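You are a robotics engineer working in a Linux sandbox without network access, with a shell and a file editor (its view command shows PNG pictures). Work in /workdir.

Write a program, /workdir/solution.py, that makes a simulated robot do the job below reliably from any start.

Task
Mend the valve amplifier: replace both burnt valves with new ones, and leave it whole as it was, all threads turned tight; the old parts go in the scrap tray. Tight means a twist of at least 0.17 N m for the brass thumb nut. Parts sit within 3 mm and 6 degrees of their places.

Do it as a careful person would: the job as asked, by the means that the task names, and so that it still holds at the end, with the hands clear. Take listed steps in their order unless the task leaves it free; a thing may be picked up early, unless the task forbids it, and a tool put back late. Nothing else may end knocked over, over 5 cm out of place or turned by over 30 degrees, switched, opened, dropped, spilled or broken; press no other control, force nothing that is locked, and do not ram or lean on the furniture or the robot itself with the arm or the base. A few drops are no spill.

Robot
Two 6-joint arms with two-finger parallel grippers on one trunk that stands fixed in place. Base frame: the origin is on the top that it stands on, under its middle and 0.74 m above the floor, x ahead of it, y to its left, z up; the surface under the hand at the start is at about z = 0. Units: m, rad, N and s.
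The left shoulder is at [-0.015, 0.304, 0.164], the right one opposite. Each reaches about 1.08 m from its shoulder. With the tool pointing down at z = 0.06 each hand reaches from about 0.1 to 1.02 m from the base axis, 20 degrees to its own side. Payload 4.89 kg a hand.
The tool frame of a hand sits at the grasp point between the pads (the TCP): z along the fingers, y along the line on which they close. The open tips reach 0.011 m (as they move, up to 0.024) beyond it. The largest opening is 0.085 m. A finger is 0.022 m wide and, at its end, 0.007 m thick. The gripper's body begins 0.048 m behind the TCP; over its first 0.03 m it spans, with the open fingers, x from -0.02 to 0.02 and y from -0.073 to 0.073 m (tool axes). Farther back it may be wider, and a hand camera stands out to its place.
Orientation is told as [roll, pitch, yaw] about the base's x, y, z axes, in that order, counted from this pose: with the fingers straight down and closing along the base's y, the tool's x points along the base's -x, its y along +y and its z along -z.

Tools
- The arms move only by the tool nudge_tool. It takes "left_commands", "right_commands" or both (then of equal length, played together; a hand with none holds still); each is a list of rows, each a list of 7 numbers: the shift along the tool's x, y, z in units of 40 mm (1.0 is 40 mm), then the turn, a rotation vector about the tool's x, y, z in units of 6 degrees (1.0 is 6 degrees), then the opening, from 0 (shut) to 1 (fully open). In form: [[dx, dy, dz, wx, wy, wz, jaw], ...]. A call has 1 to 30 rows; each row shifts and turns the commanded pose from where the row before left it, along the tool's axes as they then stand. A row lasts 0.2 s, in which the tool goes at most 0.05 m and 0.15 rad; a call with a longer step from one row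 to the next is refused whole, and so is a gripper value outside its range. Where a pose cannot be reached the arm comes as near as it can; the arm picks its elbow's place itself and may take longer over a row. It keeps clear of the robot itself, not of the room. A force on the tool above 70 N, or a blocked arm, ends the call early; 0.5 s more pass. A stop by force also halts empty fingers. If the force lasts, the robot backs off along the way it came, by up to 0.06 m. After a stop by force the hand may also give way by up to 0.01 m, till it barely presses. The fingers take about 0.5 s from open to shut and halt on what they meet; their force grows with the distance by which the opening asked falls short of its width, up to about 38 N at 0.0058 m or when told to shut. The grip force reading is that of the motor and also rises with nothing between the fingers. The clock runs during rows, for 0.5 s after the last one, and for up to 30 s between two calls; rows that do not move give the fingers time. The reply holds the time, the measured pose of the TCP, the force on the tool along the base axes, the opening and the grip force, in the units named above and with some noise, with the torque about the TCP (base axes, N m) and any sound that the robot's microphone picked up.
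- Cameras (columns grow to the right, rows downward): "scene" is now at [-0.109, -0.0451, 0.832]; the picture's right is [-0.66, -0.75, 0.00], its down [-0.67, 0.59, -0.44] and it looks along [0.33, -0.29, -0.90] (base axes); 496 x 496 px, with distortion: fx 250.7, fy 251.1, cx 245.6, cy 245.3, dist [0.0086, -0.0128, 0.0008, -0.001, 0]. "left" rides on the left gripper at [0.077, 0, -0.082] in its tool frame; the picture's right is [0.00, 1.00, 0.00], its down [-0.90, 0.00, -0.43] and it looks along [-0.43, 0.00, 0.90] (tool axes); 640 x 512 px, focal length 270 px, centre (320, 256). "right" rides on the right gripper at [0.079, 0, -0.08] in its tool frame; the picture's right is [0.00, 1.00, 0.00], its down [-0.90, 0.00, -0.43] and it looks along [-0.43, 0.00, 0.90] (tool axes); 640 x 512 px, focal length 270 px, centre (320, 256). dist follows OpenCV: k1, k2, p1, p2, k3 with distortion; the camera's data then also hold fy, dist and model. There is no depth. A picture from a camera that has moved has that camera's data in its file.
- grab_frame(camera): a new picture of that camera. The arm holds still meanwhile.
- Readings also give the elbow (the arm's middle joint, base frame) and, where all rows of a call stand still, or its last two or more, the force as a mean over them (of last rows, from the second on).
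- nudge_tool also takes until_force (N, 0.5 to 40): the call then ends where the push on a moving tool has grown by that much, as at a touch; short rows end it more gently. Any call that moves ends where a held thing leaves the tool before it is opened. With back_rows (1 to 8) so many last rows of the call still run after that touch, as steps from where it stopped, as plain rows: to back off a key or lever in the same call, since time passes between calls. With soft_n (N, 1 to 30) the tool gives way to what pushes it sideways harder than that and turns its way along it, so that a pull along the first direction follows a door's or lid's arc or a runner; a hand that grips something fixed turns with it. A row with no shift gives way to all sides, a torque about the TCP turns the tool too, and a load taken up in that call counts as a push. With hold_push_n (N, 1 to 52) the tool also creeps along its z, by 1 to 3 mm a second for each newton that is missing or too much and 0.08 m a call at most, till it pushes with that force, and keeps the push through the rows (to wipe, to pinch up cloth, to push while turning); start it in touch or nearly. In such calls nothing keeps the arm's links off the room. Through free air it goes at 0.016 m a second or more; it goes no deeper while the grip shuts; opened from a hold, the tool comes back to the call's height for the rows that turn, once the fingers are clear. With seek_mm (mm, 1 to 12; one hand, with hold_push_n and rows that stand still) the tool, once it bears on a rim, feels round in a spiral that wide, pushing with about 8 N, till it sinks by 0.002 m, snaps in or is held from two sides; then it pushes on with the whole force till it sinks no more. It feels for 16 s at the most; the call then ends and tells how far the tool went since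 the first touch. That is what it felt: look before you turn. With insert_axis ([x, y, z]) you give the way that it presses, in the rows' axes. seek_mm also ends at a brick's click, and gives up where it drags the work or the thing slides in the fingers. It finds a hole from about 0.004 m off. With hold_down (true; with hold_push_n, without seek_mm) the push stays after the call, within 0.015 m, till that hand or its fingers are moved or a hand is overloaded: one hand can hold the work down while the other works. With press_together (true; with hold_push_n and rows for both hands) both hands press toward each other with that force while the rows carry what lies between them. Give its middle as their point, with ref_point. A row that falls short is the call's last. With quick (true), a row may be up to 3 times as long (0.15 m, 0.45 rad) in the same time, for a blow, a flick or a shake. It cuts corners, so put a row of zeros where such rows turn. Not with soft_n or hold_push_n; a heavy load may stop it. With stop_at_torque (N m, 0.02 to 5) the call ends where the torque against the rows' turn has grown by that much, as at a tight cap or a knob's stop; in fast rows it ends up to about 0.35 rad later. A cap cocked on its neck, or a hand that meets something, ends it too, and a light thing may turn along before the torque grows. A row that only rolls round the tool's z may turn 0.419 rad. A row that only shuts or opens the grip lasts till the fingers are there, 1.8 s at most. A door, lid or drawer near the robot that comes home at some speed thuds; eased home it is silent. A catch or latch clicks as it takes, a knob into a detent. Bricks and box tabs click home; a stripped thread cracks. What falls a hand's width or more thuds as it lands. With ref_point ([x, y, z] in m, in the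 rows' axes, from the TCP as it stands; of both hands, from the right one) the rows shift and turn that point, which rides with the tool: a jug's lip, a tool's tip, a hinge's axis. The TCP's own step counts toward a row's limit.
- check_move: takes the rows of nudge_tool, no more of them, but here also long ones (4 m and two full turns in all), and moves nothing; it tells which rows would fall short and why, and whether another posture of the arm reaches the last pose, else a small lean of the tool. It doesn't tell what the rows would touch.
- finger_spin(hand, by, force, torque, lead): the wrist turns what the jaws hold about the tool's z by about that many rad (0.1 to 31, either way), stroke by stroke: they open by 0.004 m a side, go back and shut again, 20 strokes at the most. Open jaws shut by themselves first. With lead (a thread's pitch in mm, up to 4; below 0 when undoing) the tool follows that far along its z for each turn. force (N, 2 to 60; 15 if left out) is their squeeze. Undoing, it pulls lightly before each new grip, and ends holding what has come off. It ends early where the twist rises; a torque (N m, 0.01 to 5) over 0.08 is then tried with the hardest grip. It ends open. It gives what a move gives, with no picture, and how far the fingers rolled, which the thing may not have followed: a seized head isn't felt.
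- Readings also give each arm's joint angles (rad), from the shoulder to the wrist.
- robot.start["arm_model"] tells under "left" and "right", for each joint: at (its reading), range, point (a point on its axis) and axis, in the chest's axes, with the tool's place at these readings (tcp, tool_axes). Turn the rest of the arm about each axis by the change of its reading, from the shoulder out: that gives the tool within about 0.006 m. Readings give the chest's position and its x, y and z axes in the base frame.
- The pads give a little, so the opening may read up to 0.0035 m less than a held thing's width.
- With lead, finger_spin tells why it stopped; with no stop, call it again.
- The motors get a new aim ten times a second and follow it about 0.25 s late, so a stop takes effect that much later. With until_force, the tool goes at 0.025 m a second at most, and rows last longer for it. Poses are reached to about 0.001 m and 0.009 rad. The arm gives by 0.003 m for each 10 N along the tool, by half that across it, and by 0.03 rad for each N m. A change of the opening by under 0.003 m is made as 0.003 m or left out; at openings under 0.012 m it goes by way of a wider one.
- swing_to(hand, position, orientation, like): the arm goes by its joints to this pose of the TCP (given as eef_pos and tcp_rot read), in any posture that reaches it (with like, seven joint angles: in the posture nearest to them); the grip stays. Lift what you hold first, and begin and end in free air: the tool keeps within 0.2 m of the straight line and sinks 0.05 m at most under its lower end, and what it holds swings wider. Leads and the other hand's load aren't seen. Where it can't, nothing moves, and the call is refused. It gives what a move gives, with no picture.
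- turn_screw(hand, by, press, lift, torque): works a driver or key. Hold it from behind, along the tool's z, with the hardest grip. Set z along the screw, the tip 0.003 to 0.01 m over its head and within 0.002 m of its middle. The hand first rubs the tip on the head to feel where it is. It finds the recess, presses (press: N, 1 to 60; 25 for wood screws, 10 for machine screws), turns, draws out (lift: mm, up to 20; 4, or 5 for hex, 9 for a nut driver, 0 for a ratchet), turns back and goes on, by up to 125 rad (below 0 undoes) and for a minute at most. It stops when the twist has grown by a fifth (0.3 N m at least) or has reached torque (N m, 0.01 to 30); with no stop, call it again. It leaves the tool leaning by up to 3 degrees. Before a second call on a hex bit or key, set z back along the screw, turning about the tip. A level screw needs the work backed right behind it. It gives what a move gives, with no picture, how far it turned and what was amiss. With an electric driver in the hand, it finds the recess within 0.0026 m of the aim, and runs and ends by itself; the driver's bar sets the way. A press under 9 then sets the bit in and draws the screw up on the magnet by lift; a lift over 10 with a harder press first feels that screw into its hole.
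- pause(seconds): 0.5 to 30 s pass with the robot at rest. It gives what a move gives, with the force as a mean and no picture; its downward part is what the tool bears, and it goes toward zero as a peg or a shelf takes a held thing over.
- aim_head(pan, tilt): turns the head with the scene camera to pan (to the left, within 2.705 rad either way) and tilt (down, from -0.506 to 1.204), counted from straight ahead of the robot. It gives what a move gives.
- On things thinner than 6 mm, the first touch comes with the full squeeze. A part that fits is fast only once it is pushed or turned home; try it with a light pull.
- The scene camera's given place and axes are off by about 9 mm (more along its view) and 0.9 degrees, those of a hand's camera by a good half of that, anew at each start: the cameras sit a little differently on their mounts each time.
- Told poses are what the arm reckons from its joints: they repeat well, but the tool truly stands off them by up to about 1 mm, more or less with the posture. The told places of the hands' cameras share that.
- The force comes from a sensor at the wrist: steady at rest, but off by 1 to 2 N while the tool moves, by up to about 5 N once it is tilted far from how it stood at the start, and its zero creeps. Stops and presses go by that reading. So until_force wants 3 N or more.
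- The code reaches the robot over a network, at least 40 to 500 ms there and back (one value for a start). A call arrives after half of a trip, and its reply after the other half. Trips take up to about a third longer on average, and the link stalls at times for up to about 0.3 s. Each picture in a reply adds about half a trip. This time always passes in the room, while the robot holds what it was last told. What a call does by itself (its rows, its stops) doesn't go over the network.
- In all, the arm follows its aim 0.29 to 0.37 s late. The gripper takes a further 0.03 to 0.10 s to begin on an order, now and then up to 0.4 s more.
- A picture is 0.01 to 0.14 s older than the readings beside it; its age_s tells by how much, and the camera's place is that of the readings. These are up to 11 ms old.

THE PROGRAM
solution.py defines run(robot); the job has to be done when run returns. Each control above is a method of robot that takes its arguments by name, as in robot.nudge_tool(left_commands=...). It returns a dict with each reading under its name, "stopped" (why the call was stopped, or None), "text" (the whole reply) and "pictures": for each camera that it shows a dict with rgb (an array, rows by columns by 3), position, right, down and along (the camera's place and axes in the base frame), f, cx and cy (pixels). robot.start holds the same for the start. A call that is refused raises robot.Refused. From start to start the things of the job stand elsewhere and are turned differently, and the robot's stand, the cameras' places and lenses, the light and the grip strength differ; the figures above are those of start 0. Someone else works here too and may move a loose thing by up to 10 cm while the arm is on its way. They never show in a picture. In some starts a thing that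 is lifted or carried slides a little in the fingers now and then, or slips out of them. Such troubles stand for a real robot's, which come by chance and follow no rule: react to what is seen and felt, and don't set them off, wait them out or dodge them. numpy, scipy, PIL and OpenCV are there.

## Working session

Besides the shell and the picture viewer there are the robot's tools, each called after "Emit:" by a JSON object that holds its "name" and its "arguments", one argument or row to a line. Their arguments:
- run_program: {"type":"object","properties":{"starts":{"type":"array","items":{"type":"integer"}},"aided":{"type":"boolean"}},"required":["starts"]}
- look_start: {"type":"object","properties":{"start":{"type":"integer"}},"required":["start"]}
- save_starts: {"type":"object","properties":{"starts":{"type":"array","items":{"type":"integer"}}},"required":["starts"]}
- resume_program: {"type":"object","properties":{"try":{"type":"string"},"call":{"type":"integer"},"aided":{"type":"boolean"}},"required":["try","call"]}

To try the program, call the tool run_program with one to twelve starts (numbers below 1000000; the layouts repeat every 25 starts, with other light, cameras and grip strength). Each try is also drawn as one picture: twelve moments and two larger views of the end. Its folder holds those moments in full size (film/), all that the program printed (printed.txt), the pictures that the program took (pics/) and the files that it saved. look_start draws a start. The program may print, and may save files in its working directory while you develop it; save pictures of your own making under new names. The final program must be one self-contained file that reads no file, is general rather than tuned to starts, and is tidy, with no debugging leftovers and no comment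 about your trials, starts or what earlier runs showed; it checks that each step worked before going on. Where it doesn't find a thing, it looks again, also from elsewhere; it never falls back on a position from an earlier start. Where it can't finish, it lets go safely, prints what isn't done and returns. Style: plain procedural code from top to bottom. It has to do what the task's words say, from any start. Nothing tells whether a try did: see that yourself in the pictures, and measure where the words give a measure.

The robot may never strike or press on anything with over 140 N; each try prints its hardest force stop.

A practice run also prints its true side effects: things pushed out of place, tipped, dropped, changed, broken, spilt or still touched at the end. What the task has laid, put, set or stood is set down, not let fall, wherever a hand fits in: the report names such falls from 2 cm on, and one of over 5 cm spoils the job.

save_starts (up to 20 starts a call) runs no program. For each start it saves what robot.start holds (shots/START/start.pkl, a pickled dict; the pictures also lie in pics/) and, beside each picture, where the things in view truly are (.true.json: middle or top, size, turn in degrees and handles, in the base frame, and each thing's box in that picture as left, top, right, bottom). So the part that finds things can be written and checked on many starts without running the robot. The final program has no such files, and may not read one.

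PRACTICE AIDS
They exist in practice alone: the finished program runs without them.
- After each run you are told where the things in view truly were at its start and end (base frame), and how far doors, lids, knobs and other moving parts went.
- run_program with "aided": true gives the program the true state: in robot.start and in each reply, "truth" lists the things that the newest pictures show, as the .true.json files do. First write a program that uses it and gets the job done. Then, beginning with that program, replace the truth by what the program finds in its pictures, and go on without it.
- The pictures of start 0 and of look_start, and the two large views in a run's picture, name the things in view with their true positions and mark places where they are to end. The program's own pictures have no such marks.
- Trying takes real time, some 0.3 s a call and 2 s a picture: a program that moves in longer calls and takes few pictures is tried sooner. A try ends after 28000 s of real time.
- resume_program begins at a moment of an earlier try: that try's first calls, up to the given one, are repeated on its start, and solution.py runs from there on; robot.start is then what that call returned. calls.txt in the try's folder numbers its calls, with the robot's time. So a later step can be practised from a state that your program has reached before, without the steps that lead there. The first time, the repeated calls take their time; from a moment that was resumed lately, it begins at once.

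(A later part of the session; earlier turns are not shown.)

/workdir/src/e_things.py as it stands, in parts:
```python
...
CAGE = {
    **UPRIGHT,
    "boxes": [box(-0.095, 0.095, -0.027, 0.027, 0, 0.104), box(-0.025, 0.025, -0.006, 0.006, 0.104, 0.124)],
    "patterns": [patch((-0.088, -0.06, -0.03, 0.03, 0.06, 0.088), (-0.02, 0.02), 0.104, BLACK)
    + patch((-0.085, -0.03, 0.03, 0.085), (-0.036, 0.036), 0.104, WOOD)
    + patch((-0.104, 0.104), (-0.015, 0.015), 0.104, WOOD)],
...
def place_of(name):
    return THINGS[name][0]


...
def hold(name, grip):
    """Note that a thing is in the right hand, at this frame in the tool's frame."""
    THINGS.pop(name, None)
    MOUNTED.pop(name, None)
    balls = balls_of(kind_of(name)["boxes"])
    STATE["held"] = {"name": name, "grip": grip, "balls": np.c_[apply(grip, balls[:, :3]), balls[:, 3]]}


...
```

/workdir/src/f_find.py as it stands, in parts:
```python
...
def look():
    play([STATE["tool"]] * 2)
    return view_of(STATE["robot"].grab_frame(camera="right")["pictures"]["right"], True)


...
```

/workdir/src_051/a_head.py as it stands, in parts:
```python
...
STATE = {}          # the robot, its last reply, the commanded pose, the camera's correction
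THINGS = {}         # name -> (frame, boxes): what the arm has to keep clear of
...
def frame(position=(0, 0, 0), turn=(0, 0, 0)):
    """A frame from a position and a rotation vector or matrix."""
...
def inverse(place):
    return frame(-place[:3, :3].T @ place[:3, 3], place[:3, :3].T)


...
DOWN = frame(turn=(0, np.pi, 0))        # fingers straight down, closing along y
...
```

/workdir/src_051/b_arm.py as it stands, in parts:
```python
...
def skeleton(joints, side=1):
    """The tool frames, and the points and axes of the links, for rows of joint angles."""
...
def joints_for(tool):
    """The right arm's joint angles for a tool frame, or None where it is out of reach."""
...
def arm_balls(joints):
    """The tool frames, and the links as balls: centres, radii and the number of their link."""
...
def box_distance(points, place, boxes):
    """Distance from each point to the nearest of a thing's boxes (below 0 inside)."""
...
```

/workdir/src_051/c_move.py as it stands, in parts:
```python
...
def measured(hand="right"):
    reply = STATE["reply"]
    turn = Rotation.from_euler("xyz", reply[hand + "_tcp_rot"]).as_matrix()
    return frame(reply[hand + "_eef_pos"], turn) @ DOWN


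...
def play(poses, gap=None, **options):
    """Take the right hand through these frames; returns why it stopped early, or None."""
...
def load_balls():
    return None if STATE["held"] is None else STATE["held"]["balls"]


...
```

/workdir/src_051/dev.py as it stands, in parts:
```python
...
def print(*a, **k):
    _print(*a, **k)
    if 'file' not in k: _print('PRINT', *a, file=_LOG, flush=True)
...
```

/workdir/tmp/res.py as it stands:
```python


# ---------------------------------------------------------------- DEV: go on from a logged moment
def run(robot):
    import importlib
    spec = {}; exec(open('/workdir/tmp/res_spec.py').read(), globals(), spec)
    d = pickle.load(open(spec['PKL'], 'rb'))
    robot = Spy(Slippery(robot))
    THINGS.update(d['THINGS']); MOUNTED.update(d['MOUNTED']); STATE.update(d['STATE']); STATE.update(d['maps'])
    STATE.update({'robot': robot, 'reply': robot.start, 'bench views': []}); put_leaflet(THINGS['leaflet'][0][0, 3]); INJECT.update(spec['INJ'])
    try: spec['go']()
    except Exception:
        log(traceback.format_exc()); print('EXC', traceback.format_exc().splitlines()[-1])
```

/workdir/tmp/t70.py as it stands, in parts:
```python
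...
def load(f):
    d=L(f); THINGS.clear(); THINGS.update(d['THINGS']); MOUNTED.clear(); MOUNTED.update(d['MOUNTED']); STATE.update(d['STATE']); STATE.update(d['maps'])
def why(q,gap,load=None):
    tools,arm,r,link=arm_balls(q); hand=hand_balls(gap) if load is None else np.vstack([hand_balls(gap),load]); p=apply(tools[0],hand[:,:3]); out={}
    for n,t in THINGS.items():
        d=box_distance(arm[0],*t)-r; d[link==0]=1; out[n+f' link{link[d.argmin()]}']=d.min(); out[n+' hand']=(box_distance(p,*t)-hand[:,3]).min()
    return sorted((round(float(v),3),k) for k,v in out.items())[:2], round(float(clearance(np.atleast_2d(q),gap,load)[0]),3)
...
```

```bash
cd /workdir && cat > tmp/t91.py <<'EOF'
exec(open('/workdir/tmp/t70.py').read().split("if __name__")[0])
load('runs/052_start44/s004.pkl')
T=lambda p,r: frame(p,Rotation.from_euler('xyz',r).as_matrix())@DOWN
t0=T([0.3126,-0.3244,0.1864],[0.002,-0.002,-1.014]); hold('cage',inverse(t0)@place_of('cage')); THINGS.pop('room for the cage',None)
a=T([0.312,-0.3241,0.3167],[0.004,-0.002,-1.014]); b=T([0.2771,-0.2264,0.3211],[-0.005,0.005,0.276])
qa,qb=joints_for(a),joints_for(b); lb=load_balls()
for s in np.linspace(0,1.2,13):
    q=qa+(qb-qa)*s; tools,arm,r,link=arm_balls(q); c=tools[0]@STATE['held']['grip']
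    d=box_distance(arm[0],c,CAGE['boxes'])-r
    print(round(s,1),q,why(q,.012,lb),[round(d[link==k].min(),3) for k in range(5)],c[:3,3])
print(STATE['held']['grip'])
for k,v in THINGS.items(): print(k,v[0][:3,3])
EOF
python3 tmp/t91.py; ls runs/052_start44/film; sed -n 150,156p runs/052_start44/calls.txt
```

```text
0.0 [-0.1576 -0.6447  2.0758  1.4355  1.5697  0.8564] ([(0.014, 'amplifier hand'), (0.031, 'bar hand')], 0.014) [np.float64(0.171), np.float64(0.074), np.float64(0.098), np.float64(0.39), np.float64(0.245)] [ 0.3114 -0.3241  0.1853]
0.1 [-0.1164 -0.6373  2.0717  1.4378  1.5703  0.7686] ([(0.015, 'amplifier hand'), (0.032, 'bar hand')], 0.015) [np.float64(0.167), np.float64(0.07), np.float64(0.094), np.float64(0.386), np.float64(0.246)] [ 0.3095 -0.3144  0.1858]
0.2 [-0.0752 -0.63    2.0676  1.4401  1.5709  0.6808] ([(0.015, 'amplifier hand'), (0.032, 'bar hand')], 0.015) [np.float64(0.16), np.float64(0.067), np.float64(0.091), np.float64(0.383), np.float64(0.247)] [ 0.3073 -0.3048  0.1863]
0.3 [-0.0341 -0.6226  2.0634  1.4424  1.5716  0.5929] ([(0.016, 'amplifier hand'), (0.033, 'bar hand')], 0.016) [np.float64(0.154), np.float64(0.064), np.float64(0.088), np.float64(0.381), np.float64(0.246)] [ 0.3047 -0.2951  0.1868]
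0.4 [ 0.0071 -0.6153  2.0593  1.4447  1.5722  0.5051] ([(0.016, 'amplifier hand'), (0.033, 'bar hand')], 0.016) [np.float64(0.147), np.float64(0.063), np.float64(0.087), np.float64(0.379), np.float64(0.245)] [ 0.3018 -0.2854  0.1873]
0.5 [ 0.0483 -0.6079  2.0552  1.447   1.5728  0.4173] ([(0.017, 'amplifier hand'), (0.034, 'bar hand')], 0.017) [np.float64(0.142), np.float64(0.064), np.float64(0.088), np.float64(0.379), np.float64(0.244)] [ 0.2985 -0.2758  0.1877]
0.6 [ 0.0895 -0.6005  2.051   1.4493  1.5734  0.3295] ([(0.017, 'amplifier hand'), (0.034, 'bar hand')], 0.017) [np.float64(0.137), np.float64(0.065), np.float64(0.089), np.float64(0.379), np.float64(0.243)] [ 0.2948 -0.2662  0.1882]
0.7 [ 0.1307 -0.5932  2.0469  1.4516  1.574   0.2417] ([(0.018, 'amplifier hand'), (0.035, 'bar hand')], 0.018) [np.float64(0.133), np.float64(0.068), np.float64(0.092), np.float64(0.379), np.float64(0.242)] [ 0.2908 -0.2566  0.1886]
0.8 [ 0.1719 -0.5858  2.0427  1.4539  1.5747  0.1539] ([(0.018, 'amplifier hand'), (0.035, 'bar hand')], 0.018) [np.float64(0.129), np.float64(0.072), np.float64(0.096), np.float64(0.38), np.float64(0.241)] [ 0.2864 -0.2471  0.189 ]
0.9 [ 0.2131 -0.5785  2.0386  1.4562  1.5753  0.0661] ([(0.019, 'amplifier hand'), (0.035, 'bar hand')], 0.019) [np.float64(0.127), np.float64(0.076), np.float64(0.1), np.float64(0.382), np.float64(0.24)] [ 0.2816 -0.2377  0.1894]
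1.0 [ 0.2543 -0.5711  2.0345  1.4585  1.5759 -0.0217] ([(0.02, 'amplifier hand'), (0.036, 'bar hand')], 0.02) [np.float64(0.127), np.float64(0.078), np.float64(0.102), np.float64(0.384), np.float64(0.238)] [ 0.2764 -0.2284  0.1897]
1.1 [ 0.2955 -0.5637  2.0303  1.4608  1.5765 -0.1095] ([(0.024, 'amplifier hand'), (0.038, 'bar hand')], 0.024) [np.float64(0.127), np.float64(0.079), np.float64(0.103), np.float64(0.383), np.float64(0.235)] [ 0.2708 -0.2192  0.1901]
1.2 [ 0.3367 -0.5564  2.0262  1.4631  1.5771 -0.1973] ([(0.029, 'amplifier hand'), (0.041, 'bar hand')], 0.029) [np.float64(0.129), np.float64(0.08), np.float64(0.104), np.float64(0.383), np.float64(0.233)] [ 0.2648 -0.2101  0.1904]
[[-1.      0.0017 -0.002   0.0006]
 [ 0.0017  1.      0.002  -0.0011]
 [ 0.002   0.002  -1.      0.1314]
 [ 0.      0.      0.      1.    ]]
trunk [0. 0. 0.]
neck [0.    0.    0.164]
leaflet block [0.4898 0.     0.    ]
leaflet [0.4898 0.     0.1   ]
left arm [0. 0. 0.]
left hand [0.2074 0.1566 0.6997]
tray [ 0.3921 -0.0703  0.    ]
holder [ 0.2981 -0.5294  0.    ]
spare 0 [ 0.1053 -0.3588  0.0172]
spare 1 [ 0.293  -0.6211  0.0174]
amplifier [ 0.3118 -0.3245  0.    ]
bar [ 0.3118 -0.3245  0.142 ]
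valve 0 [ 0.2884 -0.2872  0.058 ]
valve 1 [ 0.3118 -0.3245  0.058 ]
valve 2 [ 0.3351 -0.3619  0.058 ]
room for the bar [ 0.25   -0.0837  0.    ]
nut 0 [ 0.41   -0.4635  0.    ]
nut 1 [ 0.42   -0.5245  0.    ]
00_0s.png
01_24s.png
02_48s.png
03_68s.png
04_108s.png
05_147s.png
06_183s.png
07_392s.png
08_600s.png
09_706s.png
10_877s.png
11_1069s.png
150 630.2 s nudge_tool
151 633.0 s nudge_tool
152 633.7 s check_move
153 636.6 s nudge_tool
154 636.8 s check_move
155 638.3 s nudge_tool
156 639.5 s nudge_tool
```

```bash
cd /workdir && cat > tmp/res_spec.py <<'EOF'
PKL='/workdir/runs/052_start44/a000.pkl'
INJ={'valve':0,'spare':0,'cage':0}
def go():
    T=lambda p,r: frame(p,Rotation.from_euler('xyz',r).as_matrix())@DOWN
    STATE['tool']=measured(); STATE['gap']=0
    qa=joints_for(measured()); qb=joints_for(T([0.2771,-0.2264,0.3211],[-0.005,0.005,0.276]))
    for s in np.arange(.125,1.4,.125):
        st=play(list(skeleton(qa+(qb-qa)*s)[0]))
        r=STATE['reply']; print(s,r['clock'],r['right_eef_pos'],r['right_contact_force'],r['right_ft_torque'],r['right_finger_gap'],st,r.get('heard'))
        if st: break
    look()
EOF
./build.sh src/dev.py tmp/inj2.py tmp/res.py
```

```text
2313 solution.py
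```

Emit:
{"name": "resume_program", "arguments": {
  "try": "052_start44",
  "call": 151,
  "aided": true
}}

```text
start 44: the program ran to its end; ended at 633 s after 1 calls; force stops 0; side effects: amp cage is still touched; picture: runs/054_start44/film.png
truly, at the start (base frame, m): valve amplifier middle [0.307, -0.334, 0.086], turned -57.0 degrees; valve cage middle [0.283, -0.349, 0.117], turned -57.0 degrees; valve middle [0.169, -0.587, 0.015], turned -81.0 degrees; valve middle [0.283, -0.349, 0.099], turned -57.0 degrees; valve middle [0.259, -0.595, 0.015], turned -132.0 degrees; brass thumb nut middle [0.241, -0.283, 0.165], turned -57.0 degrees; brass thumb nut middle [0.325, -0.415, 0.165], turned -57.0 degrees; burnt valve middle [0.259, -0.312, 0.099], turned -57.0 degrees; burnt valve middle [0.307, -0.386, 0.099], turned -57.0 degrees; scrap tray top [0.395, -0.071, 0.004], turned -102.0 degrees; amplifier leaflet middle [0.585, -0.275, 0.233], turned -90.0 degrees; valve holder middle [0.296, -0.53, 0.011], turned -90.0 degrees; tape machine knob middle [0.421, 0.085, 0.009], turned -90.0 degrees; scrap tray middle [0.395, -0.071, 0.016], turned -102.0 degrees
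truly, at the end (base frame, m): valve amplifier middle [0.335, -0.31, 0.086], turned -58.0 degrees; valve retainer bar middle [0.311, -0.324, 0.148], turned -58.0 degrees; valve cage middle [0.311, -0.323, 0.247], turned -58.0 degrees; valve middle [0.169, -0.587, 0.015], turned -81.0 degrees; valve middle [0.311, -0.324, 0.099], turned -58.0 degrees; valve middle [0.259, -0.595, 0.015], turned -132.0 degrees; brass thumb nut middle [0.41, -0.463, 0.007], turned 47.0 degrees; brass thumb nut middle [0.419, -0.524, 0.007], turned -62.0 degrees; burnt valve middle [0.288, -0.287, 0.099], turned -58.0 degrees; burnt valve middle [0.334, -0.362, 0.099], turned -58.0 degrees; scrap tray top [0.395, -0.071, 0.004], turned -102.0 degrees; amplifier leaflet middle [0.585, -0.275, 0.233], turned -90.0 degrees; valve holder middle [0.296, -0.53, 0.011], turned -90.0 degrees; scrap tray middle [0.395, -0.071, 0.016], turned -102.0 degrees; white mini plug middle [0.321, -0.645, 0.006], turned 90.0 degrees
EXC Refused: row 1 steps farther than a row can; nothing moved
```

```bash
cd /workdir && ls runs | tail -15 && cat build.sh && cat tmp/res.py && cat tmp/res_spec.py && cat tmp/inj2.py && wc -l src/*.py
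```

```text
048_start68
049_start69
049_start71
049_start72
050_start66
050_start73
050_start74
051_start40
051_start41
051_start43
051_start44
051_start46
052_start44
053_start44
054_start44
#!/bin/bash
cd /workdir
cat src/a_head.py src/b_arm.py src/c_move.py src/d_see.py src/e_things.py src/f_find.py src/g_hand.py src/h_job.py "$@" > solution.py
python3 -m py_compile solution.py && wc -l solution.py


# ---------------------------------------------------------------- DEV: go on from a logged moment
def run(robot):
    import importlib
    spec = {}; exec(open('/workdir/tmp/res_spec.py').read(), globals(), spec)
    d = pickle.load(open(spec['PKL'], 'rb'))
    robot = Spy(Slippery(robot))
    THINGS.update(d['THINGS']); MOUNTED.update(d['MOUNTED']); STATE.update(d['STATE']); STATE.update(d['maps'])
    STATE.update({'robot': robot, 'reply': robot.start, 'bench views': []}); put_leaflet(THINGS['leaflet'][0][0, 3]); INJECT.update(spec['INJ'])
    try: spec['go']()
    except Exception:
        log(traceback.format_exc()); print('EXC', traceback.format_exc().splitlines()[-1])
PKL='/workdir/runs/052_start44/a000.pkl'
INJ={'valve':0,'spare':0,'cage':0}
def go():
    T=lambda p,r: frame(p,Rotation.from_euler('xyz',r).as_matrix())@DOWN
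    STATE['tool']=measured(); STATE['gap']=0
    qa=joints_for(measured()); qb=joints_for(T([0.2771,-0.2264,0.3211],[-0.005,0.005,0.276]))
    for s in np.arange(.125,1.4,.125):
        st=play(list(skeleton(qa+(qb-qa)*s)[0]))
        r=STATE['reply']; print(s,r['clock'],r['right_eef_pos'],r['right_contact_force'],r['right_ft_torque'],r['right_finger_gap'],st,r.get('heard'))
        if st: break
    look()


# ---------------------------------------------------------------- DEV: slips injected into real moves
_rng = np.random.default_rng(); _PLAN = {}; _ARM = {}
INJECT = {'valve': 1.0, 'spare': 1.0, 'bar': 0.0, 'cage': 0.0, 'nut': 0.0}
_hold = hold
def hold(name, grip):
    fresh = holding() != name; _hold(name, grip)
    if fresh:
        word = name.split()[0]; back = sys._getframe(1).f_code.co_name == 'take_back'
        if name not in _PLAN: _PLAN[name] = _rng.uniform() < INJECT.get(word, 0) and ('back' if word == 'spare' and _rng.uniform() < .15 else 'first')
        _ARM.clear()
        if _PLAN[name] and (_PLAN[name] == 'back') == back:
            _ARM.update(name=name, at=STATE['reply']['clock'] + _rng.uniform(1.5, 11), t0=STATE['reply']['clock'])
class Slippery:
    def __init__(s, robot): s.r = robot; s.start = robot.start; s.Refused = robot.Refused
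    def __getattr__(s, name): return getattr(s.r, name)
    def nudge_tool(s, **k):
        rows = k.get('right_commands') or k['left_commands']
        if not _ARM or holding() != _ARM['name'] or STATE['reply']['clock'] + .2 * len(rows) + .8 < _ARM['at'] or STATE['left holds'] or 'right_commands' in k and rows[0][6] > .1:
            return s.r.nudge_tool(**k)
        wide = (float(reading('finger_gap')) + .012) / .085; still = [0] * 6
        n = int(np.clip((_ARM['at'] - STATE['reply']['clock'] - .4) / .2, 0, len(rows) - 1))
        mine = rows[:n] + [r[:6] + [wide] for r in rows[n:n + 2]] if 'right_commands' in k else [still + [wide]] * 2
        r = s.r.nudge_tool(right_commands=mine[:30]); r = s.r.nudge_tool(right_commands=[still + [wide]] * 3); r = s.r.nudge_tool(right_commands=[still + [0]] * 2)
        for _ in range(2):
            if r['right_finger_gap'] > .008:
                s.r.nudge_tool(right_commands=[still + [wide]] * 3 + [[0, 0, -.3, 0, 0, 0, wide]] * 2); r = s.r.nudge_tool(right_commands=[still + [0]] * 2)
        print('INJECT', _ARM['name'], _PLAN[_ARM['name']], 'dt %.1f' % (_ARM['at'] - _ARM['t0']), 'at amp', (apply(inverse(place_of('amplifier')), r['right_eef_pos']) * 1e3).round().astype(int))
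        _PLAN[_ARM['name']] = None; _ARM.clear()
        if 'left_commands' in k: return s.r.nudge_tool(**k)
        return {**r, 'stopped': 'the held thing left the tool (injected)'}
def report(name):
    if 'cage' in name:
        T = [t for t in STATE.get('truth') or [] if t['name'] == 'valve cage' and 'centre' in t]
        p = place_of('tipped cage') @ CAGE_WHEN_TIPPED if 'tipped cage' in THINGS else place_of('cage')
        return print(f'  v{_N[1]} cage true', T and (T[0]['centre'], T[0]['yaw'], T[0]['tilt']), 'est', apply(p, (0, 0, .062)), 'tipped cage' in THINGS)
    word = {'spare': 'valve'}.get(name.split()[0], name.split()[0]); amp = place_of('amplifier')
    c = apply(place_of(name), (0, 0, {'valve': .0405, 'nut': .0065, 'bar': .006, 'cage': .062}[word]))
    T = [t for t in STATE.get('truth') or [] if t['name'].endswith(word) and 'centre' in t and not (word == 'valve' and abs(t['centre'][2] - .099) < .0015 and t['tilt'] < 2)]
    if not T: return print('no truth; est', c)
    t = min(T, key=lambda t: np.linalg.norm(c - t['centre']))
    print(f'  v{_N[1]}', name, 'true', (apply(inverse(amp), t['centre']) * 1e3).round().astype(int), 'tilt', t['tilt'], 'err', ((c - t['centre']) * 1e3).round().astype(int), 'tilt', round(np.degrees(np.arccos(min(place_of(name)[2, 2], 1)))))
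_find_fallen = find_fallen
def find_fallen(name):
    try: _find_fallen(name)
    finally: report(name)
_run2 = run
def run(robot): _run2(Slippery(robot))
    97 src/a_head.py
   218 src/b_arm.py
   157 src/c_move.py
   297 src/d_see.py
    69 src/dev.py
   242 src/e_things.py
   309 src/f_find.py
   329 src/g_hand.py
   533 src/h_job.py
  2251 total
```

```bash
cd /workdir && cat src/a_head.py src/b_arm.py src/c_move.py
```

```text
"""Mend the valve amplifier: open it, swap the two burnt valves for new ones and close it again.

The right arm does the job; the left one only holds a new valve while the right one changes its
grip. Places are 4 x 4 frames in the base frame. Things are found by colour, then measured by fitting
their edges in the hand camera's pictures. Every move through the air is checked against a model of
the arm and the bench.
"""
from itertools import islice, product

import cv2
import numpy as np
from scipy.spatial.transform import Rotation

UP = np.array([0.0, 0.0, 1.0])
STATE = {}          # the robot, its last reply, the commanded pose, the camera's correction
THINGS = {}         # name -> (frame, boxes): what the arm has to keep clear of
MOUNTED = {}        # name -> frame on the amplifier, for the parts that sit on it


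class Trouble(Exception):
    """A step did not work out."""


# ---------------------------------------------------------------- frames

def frame(position=(0, 0, 0), turn=(0, 0, 0)):
    """A frame from a position and a rotation vector or matrix."""
    result = np.eye(4)
    turn = np.asarray(turn, float)
    result[:3, :3] = turn if turn.ndim == 2 else cv2.Rodrigues(turn)[0]
    result[:3, 3] = position
    return result


def flat(x, y, z=0.0, yaw=0.0):
    return frame((x, y, z), (0, 0, yaw))


def shifted(place, by):
    return frame(by) @ place


def backed(tool, by):
    return tool @ frame((0, 0, -by))


def rolled(place, by):
    return place @ frame(turn=(0, 0, by))


def inverse(place):
    return frame(-place[:3, :3].T @ place[:3, 3], place[:3, :3].T)


def apply(place, points):
    return np.asarray(points, float) @ place[:3, :3].T + place[:3, 3]


def turn_of(place):
    return Rotation.from_matrix(place[:3, :3]).as_rotvec()


def yaw_of(place):
    return np.arctan2(place[1, 0], place[0, 0])


def apart(a, b):
    """Distance and angle between two frames."""
    cosine = (np.sum(a[:3, :3] * b[:3, :3]) - 1) / 2
    return np.linalg.norm(a[:3, 3] - b[:3, 3]), np.arccos(np.clip(cosine, -1, 1))


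def between(a, b, share):
    turn = frame(turn=turn_of(inverse(a) @ b) * share)
    return frame(a[:3, 3] + (b[:3, 3] - a[:3, 3]) * share, (a @ turn)[:3, :3])


def wrapped(angle, period=2 * np.pi):
    return (angle + period / 2) % period - period / 2


def box(x0, x1, y0, y1, z0, z1):
    return np.array([[x0, y0, z0], [x1, y1, z1]], float)


def corners(bounds):
    return np.array([[x, y, z] for x in bounds[:, 0] for y in bounds[:, 1] for z in bounds[:, 2]])


DOWN = frame(turn=(0, np.pi, 0))        # fingers straight down, closing along y


def from_above(x, y, z, yaw=0.0, lean=0.0):
    """A tool frame whose camera looks toward yaw; with lean > 0 the fingers point that way too."""
    return flat(x, y, z, yaw) @ DOWN @ frame(turn=(0, -lean, 0))


# ---------------------------------------------------------------- the arm's geometry

JOINT_LOW = np.array([-2.9, -1.6, 0.15, -1.1, 0.3, -2.98])
JOINT_HIGH = np.array([2.9, 1.9, 2.8, 4.7, 2.84, 2.98])
FOOT = np.array([0.06, -0.42])          # the right arm's first axis
SHOULDER_SWEEP = 0.224                  # how far its shoulder swings out, at the height of the cage
OWN_MARGIN = 0.01                       # how far the robot keeps its fingers from its arm
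SPIN_RADIUS = 0.195                     # nearer to the first axis than this, the shoulder is in the way of rolling fingers
HOVER = 0.065                           # how far from a thing the hand stops to look at it
MARGINS = (0.015, 0.015, 0.011, 0.008, 0.006, 0.006, 0.006)        # the room kept on the way, for one try of a step after another
CLUTTER_HEIGHT = 0.035
ARM_GIVE = 0.008                        # how far the hand lags when it drags the amplifier
CAMERA_MOUNT = rolled(frame((0.077, 0, -0.0814), (0, -np.radians(25.5), 0)), np.pi / 2)
TRUNK = (np.eye(4), [box(-0.13, 0.055, -0.05, 0.05, 0, 0.19), box(-0.02, 0.14, 0.34, 0.5, 0, 0.24)])
NECK = (frame((0, 0, 0.164), (0, -0.246, 0)), [box(-0.022, 0.022, -0.022, 0.022, 0, 0.7), box(-0.08, 0.1, -0.09, 0.09, 0.58, 0.8)])
HAND_BOXES = [box(-0.043, 0.043, -0.043, 0.043, -0.17, -0.072), box(0.03, 0.105, -0.035, 0.035, -0.137, -0.073),
              box(-0.02, 0.02, -0.066, 0.066, -0.08, -0.025), box(-0.012, 0.012, -0.034, 0.034, -0.025, 0.023)]


def skeleton(joints, side=1):
    """The tool frames, and the points and axes of the links, for rows of joint angles."""
    q = np.atleast_2d(joints)[:, :, None]
    heading, zero = side * q[:, 0], 0 * q[:, 0]
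    ahead = np.hstack([np.cos(heading), np.sin(heading), zero])
    aside = side * np.hstack([-np.sin(heading), np.cos(heading), zero])
    bend = q[:, 1] + q[:, 2]
    pitch = bend - q[:, 3]
    base = zero + [FOOT[0], side * FOOT[1], 0.164]
    elbow = base + 0.425 * (np.sin(q[:, 1]) * ahead + np.cos(q[:, 1]) * UP)
    wrist = elbow + 0.392 * (np.sin(bend) * ahead + np.cos(bend) * UP)
    onward = np.cos(pitch) * ahead - np.sin(pitch) * UP
    centre = wrist + 0.134 * aside + 0.1 * onward
    z = aside * np.cos(q[:, 4]) - (np.sin(pitch) * ahead + np.cos(pitch) * UP) * np.sin(q[:, 4])
    x = -onward * np.cos(q[:, 5]) - side * np.cross(z, onward) * np.sin(q[:, 5])
    tools = np.tile(np.eye(4), (len(q), 1, 1))
    tools[:, :3] = np.stack([x, np.cross(z, x), z, centre + 0.242 * z], axis=2)
    return tools, base, elbow, wrist, centre, aside, onward


def joints_for(tool):
    """The right arm's joint angles for a tool frame, or None where it is out of reach."""
    x, z = tool[:3, 0], tool[:3, 2]
    centre = tool[:3, 3] - 0.242 * z - [*FOOT, 0.164]
    radius = np.hypot(centre[0], centre[1])
    if radius < 0.15:
        return None
    heading = np.arctan2(centre[1], centre[0]) - np.arcsin(0.134 / radius)
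    ahead = np.array([np.cos(heading), np.sin(heading), 0])
    pitch = np.arctan2(-z @ ahead, -z[2])
    onward = np.cos(pitch) * ahead - np.sin(pitch) * UP
    out, high = (centre - 0.1 * onward) @ ahead, centre[2] - 0.1 * onward[2]
    cosine = (out ** 2 + high ** 2 - 0.425 ** 2 - 0.392 ** 2) / (2 * 0.425 * 0.392)
    if abs(cosine) > 1:
        return None
    elbow = np.arccos(cosine)
    shoulder = np.arctan2(out, high) - np.arctan2(0.392 * np.sin(elbow), 0.425 + 0.392 * cosine)
    swing = np.arccos(np.clip(z[1] * ahead[0] - z[0] * ahead[1], -1, 1))
    roll = np.arctan2(-np.cross(z, onward) @ x, -onward @ x)
    joints = np.array([heading, shoulder, elbow, shoulder + elbow - pitch, swing, roll])
    return joints if np.all(joints > JOINT_LOW) and np.all(joints < JOINT_HIGH) else None


def swung(tool, by):
    """Where a turn of the right arm's first joint takes a tool frame."""
    return flat(*FOOT, 0, by) @ flat(*-FOOT) @ tool


def tip_reach(gap):
    """How far the finger tips stand beyond the TCP."""
    return np.sqrt(0.0572 ** 2 - (gap / 2 - 0.005) ** 2) - 0.0335


def finger_parts(gap):
    """One finger as straight pieces: (y, z) at both ends, half width along x, half thickness."""
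    y, tip = gap / 2, tip_reach(gap)
    knuckle = (y + 0.0255, tip - 0.051)
    crank = (0.055 + gap / 12, -0.063 - gap * 0.28)
    return [((y + 0.004, tip - 0.004), (y + 0.004, tip - 0.036), 0.011, 0.004),
            ((y + 0.007, tip - 0.026), (y + 0.012, tip - 0.045), 0.013, 0.007),
            ((y + 0.012, tip - 0.042), knuckle, 0.014, 0.007),
            (knuckle, crank, 0.014, 0.008),
            ((y + 0.008, tip - 0.046), (0.013, -0.077), 0.02, 0.007)]


def hand_balls(gap):
    """The gripper and its camera as balls (x, y, z, radius) in the tool frame."""
    balls = [(0, 0, z, 0.043) for z in (-0.135, -0.115, -0.095)]
    balls += [(0, y, -0.07, 0.023) for y in (-0.02, 0, 0.02)]
    balls += [(x, y, z, 0.022) for x, z in ((0.05, -0.115), (0.083, -0.095)) for y in (-0.012, 0.012)]
    for start, end, width, radius in finger_parts(gap):
        for y, z in np.linspace(start, end, 5):
            balls += [(x, side * y, z, radius) for x in (radius - width, 0, width - radius) for side in (-1, 1)]
    return np.array(balls)


def balls_of(boxes):
    """Fill boxes with balls."""
    balls = []
    for low, high in boxes:
        radius = min(np.min(high - low) / 2, 0.014)
        axes = [np.linspace(a + radius, b - radius, int(np.ceil((b - a - 2 * radius) / 0.016)) + 1)
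                for a, b in zip(low, high)]
        balls += [(x, y, z, radius) for x in axes[0] for y in axes[1] for z in axes[2]]
    return np.array(balls)


def arm_balls(joints):
    """The tool frames, and the links as balls: centres, radii and the number of their link."""
    tools, base, elbow, wrist, centre, aside, onward = skeleton(joints)
    z = tools[:, :3, 2]
    ahead = np.cross(aside, UP)
    links = [(base - 0.13 * UP, base + 0.02 * UP, 0.066, 4),
             (base + 0.05 * aside, base + 0.145 * aside, 0.075, 5),
             (base + 0.138 * aside, elbow + 0.138 * aside, 0.062, 14),
             (elbow + 0.02 * aside, elbow + 0.155 * aside, 0.07, 4),
             (elbow + 0.007 * aside, wrist + 0.007 * aside, 0.047, 13),
             (wrist - 0.025 * aside, wrist + 0.134 * aside, 0.05, 6),
             (centre - 0.125 * onward, centre, 0.05, 5),
             (centre - 0.025 * z, centre + 0.085 * z, 0.047, 5)]
    rim = base + 0.186 * aside
    links += [(rim + 0.046 * spoke, rim - 0.046 * spoke, 0.03, 2)
              for spoke in (ahead, UP, 0.707 * (ahead + UP), 0.707 * (ahead - UP))]
    links += [(base + 0.138 * aside, base + 0.138 * aside, 0.086, 1)]
    centres = np.concatenate([np.linspace(a, b, count, axis=1) for a, b, _, count in links], axis=1)
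    counts = [link[3] for link in links]
    numbers = [*range(8), 1, 1, 1, 1, 1]
    return tools, centres, np.repeat([link[2] for link in links], counts), np.repeat(numbers, counts)


def box_distance(points, place, boxes):
    """Distance from each point to the nearest of a thing's boxes (below 0 inside)."""
    local = apply(inverse(place), points)
    nearest = np.inf
    for low, high in boxes:
        out = np.maximum(low - local, local - high)
        nearest = np.minimum(nearest, np.linalg.norm(np.maximum(out, 0), axis=-1) + np.minimum(out.max(-1), 0))
    return nearest


def room_distance(points, skip=()):
    """Distance from each point to the known things and to the odds and ends on the bench."""
    nearest = np.hypot(bench_distance("clutter", points), np.maximum(points[..., 2] - CLUTTER_HEIGHT, 0))
    for name, (place, boxes) in THINGS.items():
        if name not in skip:
            nearest = np.minimum(nearest, box_distance(points, place, boxes))
    return nearest


def clearance(joints, gap, load=None, skip=(), low=False):
    """The least room that arm, hand and load have, for each row of joint angles.

    The hand and its load may touch the things named in skip; with low, also the bench. On the way
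    (not low) the shoulder's room counts threefold: it follows the first joint alone and cannot stray.
    """
    tools, arm, radii, link = arm_balls(joints)
    hand = hand_balls(gap) if load is None else np.vstack([hand_balls(gap), load])
    held = hand[:, :3] @ tools[:, :3, :3].transpose(0, 2, 1) + tools[:, None, :3, 3]
    room = [(room_distance(arm[:, link == 1]) - radii[link == 1]) * (1 if low else 3),
            np.minimum(room_distance(arm[:, link > 1]), arm[:, link > 1, 2] - 0.01) - radii[link > 1],
            room_distance(held, skip) - hand[:, 3]]
    bulky = slice(0, 10) if low else slice(None)
    room.append(held[:, bulky, 2] - hand[bulky, 3])
    every = np.r_[0:10, 10:len(hand):5]
    for mine, my_radii, others in ((held[:, every], hand[every, 3] + OWN_MARGIN * (every >= 10), (link < 3) | (link == 4)),
                                   (arm[:, link > 4], radii[link > 4], link < 3)):
        spans = np.linalg.norm(mine[:, :, None] - arm[:, None, others], axis=3) - radii[others]
        room.append(spans.min(2) - my_radii)
    return np.min([part.min(1) for part in room], axis=0)


def joint_steps(a, b, step=0.035):
    weights = np.array([1, 1, 1, 0.5, 0.5, 0.3])
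    return np.linspace(a, b, int(np.max(np.abs(b - a) * weights) / step) + 2)


def find_path(start, goal, gap, load=None):
    """Joint waypoints from start to goal that keep clear of everything, or None."""
    ends = clearance(np.array([start, goal]), gap, load)

    def free(a, b):
        steps = joint_steps(a, b)
        wanted = np.full(len(steps), STATE["margin"])
        for end, room in zip((start, goal), ends):
            wanted = np.minimum(wanted, room - 0.002 + 0.02 * np.abs(steps - end).max(1))
        return all(np.all(clearance(steps[part], gap, load) >= wanted[part])
                   for part in (slice(None, None, 6), slice(None)))

    def raised(joints, height):
        tool = skeleton(joints)[0][0]
        return joints_for(shifted(tool, UP * max(height - tool[2, 3], 0)))

    if free(start, goal):
        return [start, goal]
    for height in (0.14, 0.2, 0.26, 0.32, 0.38, 0.44):
        path = [start, raised(start, height), raised(goal, height), goal]
        if all(q is not None for q in path) and all(free(a, b) for a, b in zip(path, path[1:])):
            return path
    random = np.random.default_rng(0)
    trees = [[[start]], [[goal]]]
    for count in range(240):
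        grown, other = trees[count % 2], trees[1 - count % 2]
        near = (start, goal)[random.integers(2)]
        level = random.uniform() < 0.7 and max(abs(q[4] - np.pi / 2) for q in (start, goal)) < 0.05
        via = near + random.normal(size=6) * [0.4, 0.35, 0.4, 0.4, 0.3, 0.9]
        if level:
            via[3:5] = via[1] + via[2] - (near[1] + near[2] - near[3]), near[4]
        via = np.clip(via, JOINT_LOW, JOINT_HIGH)
        if skeleton(via)[0][0, 2, 2] > -0.45 or clearance(via, gap, load)[0] < STATE["margin"]:
            continue
        stems = [min(tree, key=lambda path: np.abs(path[-1] - via).sum()) for tree in (grown, other)]
        if free(stems[0][-1], via):
            grown.append(stems[0] + [via])
            if free(via, stems[1][-1]):
                path = grown[-1] + stems[1][::-1]
                return path[::-1] if count % 2 else path
    return None


# ---------------------------------------------------------------- moving

def measured(hand="right"):
    reply = STATE["reply"]
    turn = Rotation.from_euler("xyz", reply[hand + "_tcp_rot"]).as_matrix()
    return frame(reply[hand + "_eef_pos"], turn) @ DOWN


def reading(name):
    return np.array(STATE["reply"]["right_" + name])


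def rows_through(start, poses, gap):
    rows = []
    for pose in poses:
        step = inverse(start) @ pose
        rows.append([*(step[:3, 3] / 0.04), *(turn_of(step) / np.radians(6)), gap / 0.085])
        start = pose
    return np.array(rows).tolist()


def play(poses, gap=None, **options):
    """Take the right hand through these frames; returns why it stopped early, or None."""
    if gap is not None:
        STATE["gap"] = gap
    for first in range(0, len(poses), 30):
        part = poses[first:first + 30]
        reply = STATE["robot"].nudge_tool(right_commands=rows_through(STATE["tool"], part, STATE["gap"]), **options)
        STATE["reply"] = reply
        stopped = reply["stopped"] or ("out of reach" if "out of reach" in reply["text"] else None)
        if stopped or "hold_push_n" in options:
            STATE["tool"] = measured()
            return stopped
        pressed = np.linalg.norm(reading("contact_force")) > 7
        STATE["tool"] = between(part[-1], measured(), 0 if pressed else 0.5)
    return None


def line_to(goal, step=0.03, start=None):
    start = STATE["tool"] if start is None else start
    distance, angle = apart(start, goal)
    count = int(max(distance / step, angle / 0.12)) + 1
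    return [between(start, goal, (i + 1) / count) for i in range(count)]


def slide(goal, step=0.03, gap=None, **options):
    """Move in a straight line."""
    return play(line_to(goal, step), gap, **options)


def rise(height, step=0.03, **options):
    return slide(shifted(STATE["tool"], UP * height), step, **options)


def settle(goal):
    """Bring the tool to a frame close by, as exactly as it goes."""
    for _ in range(5):
        stopped = slide(goal, 0.005, until_force=6)
        STATE["tool"] = measured()
        distance, angle = apart(STATE["tool"], goal)
        if stopped or distance < 0.0007 and angle < 0.007:
            return


def reach_in(goal):
    """Move the open fingers along their length to a frame; False where something is in their way."""
    slide(backed(goal, apart(STATE["tool"], goal)[0] - 0.005))
    slide(goal, 0.005, until_force=6)
    return apart(measured(), goal)[0] < 0.005


def set_jaws(gap):
    play([STATE["tool"]], gap)
    return float(reading("finger_gap"))


def frames_along(path, side=1):
    """Tool frames along joint waypoints, spaced to fit into rows."""
    fine = skeleton(np.vstack([joint_steps(a, b, 0.005) for a, b in zip(path, path[1:])]), side)[0]
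    poses = [fine[0]]
    for pose in fine[1:-1]:
        distance, angle = apart(poses[-1], pose)
        if distance > 0.03 or angle > 0.11:
            poses.append(pose)
    return poses[1:] + [fine[-1]]


def load_balls():
    return None if STATE["held"] is None else STATE["held"]["balls"]


def robot_agrees(poses, gap):
    """Whether the robot itself finds these frames in reach."""
    rows = rows_through(STATE["tool"], poses[::-(len(poses) // 30 + 1)][::-1], gap)
    return "fall short" not in STATE["robot"].check_move(right_commands=rows)["text"]


def travel(goal, gap=None):
    """Go to a tool frame through free air. False, with nothing moved, where there is no way."""
    joints = joints_for(goal)
    gap = STATE["gap"] if gap is None else gap
    width = max(gap, float(reading("finger_gap")))
    if joints is None or clearance(joints, width, load_balls())[0] < 0.002:
        return False
    start = joints_for(STATE["tool"])
    start = np.delete(reading("joint angles"), 2) if start is None else start
    path = find_path(start, joints, width, load_balls())
    if path is None or not robot_agrees(frames_along(path), gap):
        return False
    stopped = play(frames_along(path), gap)
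    if stopped or apart(measured(), goal)[0] > 0.012:
        raise Trouble(f"a move through the air fell short ({stopped})")
    return True


def take_working_posture(hand):
    """An arm that leans backward over its foot stands up, turns round and leans forward."""
    heading = STATE["reply"][hand + "_joint angles"][0]
    if abs(heading) > 2:
        turning = [(angle, 0.9) for angle in np.linspace(heading, np.clip(heading, -1.55, 0.1), 3)]
        for angle, elbow in turning + [(turning[-1][0], 1.7)]:
            joints = [angle, -0.45, elbow, elbow - 0.45, np.pi / 2, angle]
            position = skeleton(joints, 1 if hand == "right" else -1)[0][0, :3, 3]
            STATE["reply"] = STATE["robot"].swing_to(hand=hand, position=position.tolist(), orientation=[0, 0, 0],
                                                     like=np.insert(joints, 2, 0).tolist())
        STATE["tool"] = measured()


def room_at(tool, gap, skip=(), load=None):
    """The least room that the hand has in coming to a frame along its fingers and leaving it upward."""
    joints = [joints_for(pose) for pose in (tool, backed(tool, HOVER / 2), backed(tool, HOVER), shifted(tool, UP * HOVER))]
    if any(q is None for q in joints) or np.ptp(joints, axis=0).max() > 1.2:
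        return -1.0
    return clearance(np.array(joints), gap, load, skip, low=True).min()


def play_left(poses, gap):
    """Take the left hand through these frames, and note the room that its arm then takes."""
    for first in range(0, len(poses), 30):
        rows = rows_through(measured("left"), poses[first:first + 30], gap)
        STATE["reply"] = STATE["robot"].nudge_tool(left_commands=rows)
        if STATE["reply"]["stopped"]:
            break
    _, centres, radii, link = arm_balls(np.delete(STATE["reply"]["left_joint angles"], 2))
    low, high = [centres[0] * [1, -1, 1] + side * radii[:, None] for side in (-1, 1)]
    THINGS["left arm"] = (np.eye(4), [np.array([low[link == i].min(0), high[link == i].max(0)]) for i in range(1, 8)])
    THINGS["left hand"] = (measured("left"), HAND_BOXES)
    if STATE["reply"]["stopped"] or apart(measured("left"), poses[-1])[0] > 0.01:
        raise Trouble(f"the left arm fell short ({STATE['reply']['stopped']})")


def slide_left(goal, gap):
    play_left(line_to(goal, 0.02, measured("left")), gap)


def swing_left(joints, gap):
    play_left(frames_along([np.delete(STATE["reply"]["left_joint angles"], 2), np.array(joints)], -1), gap)
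```

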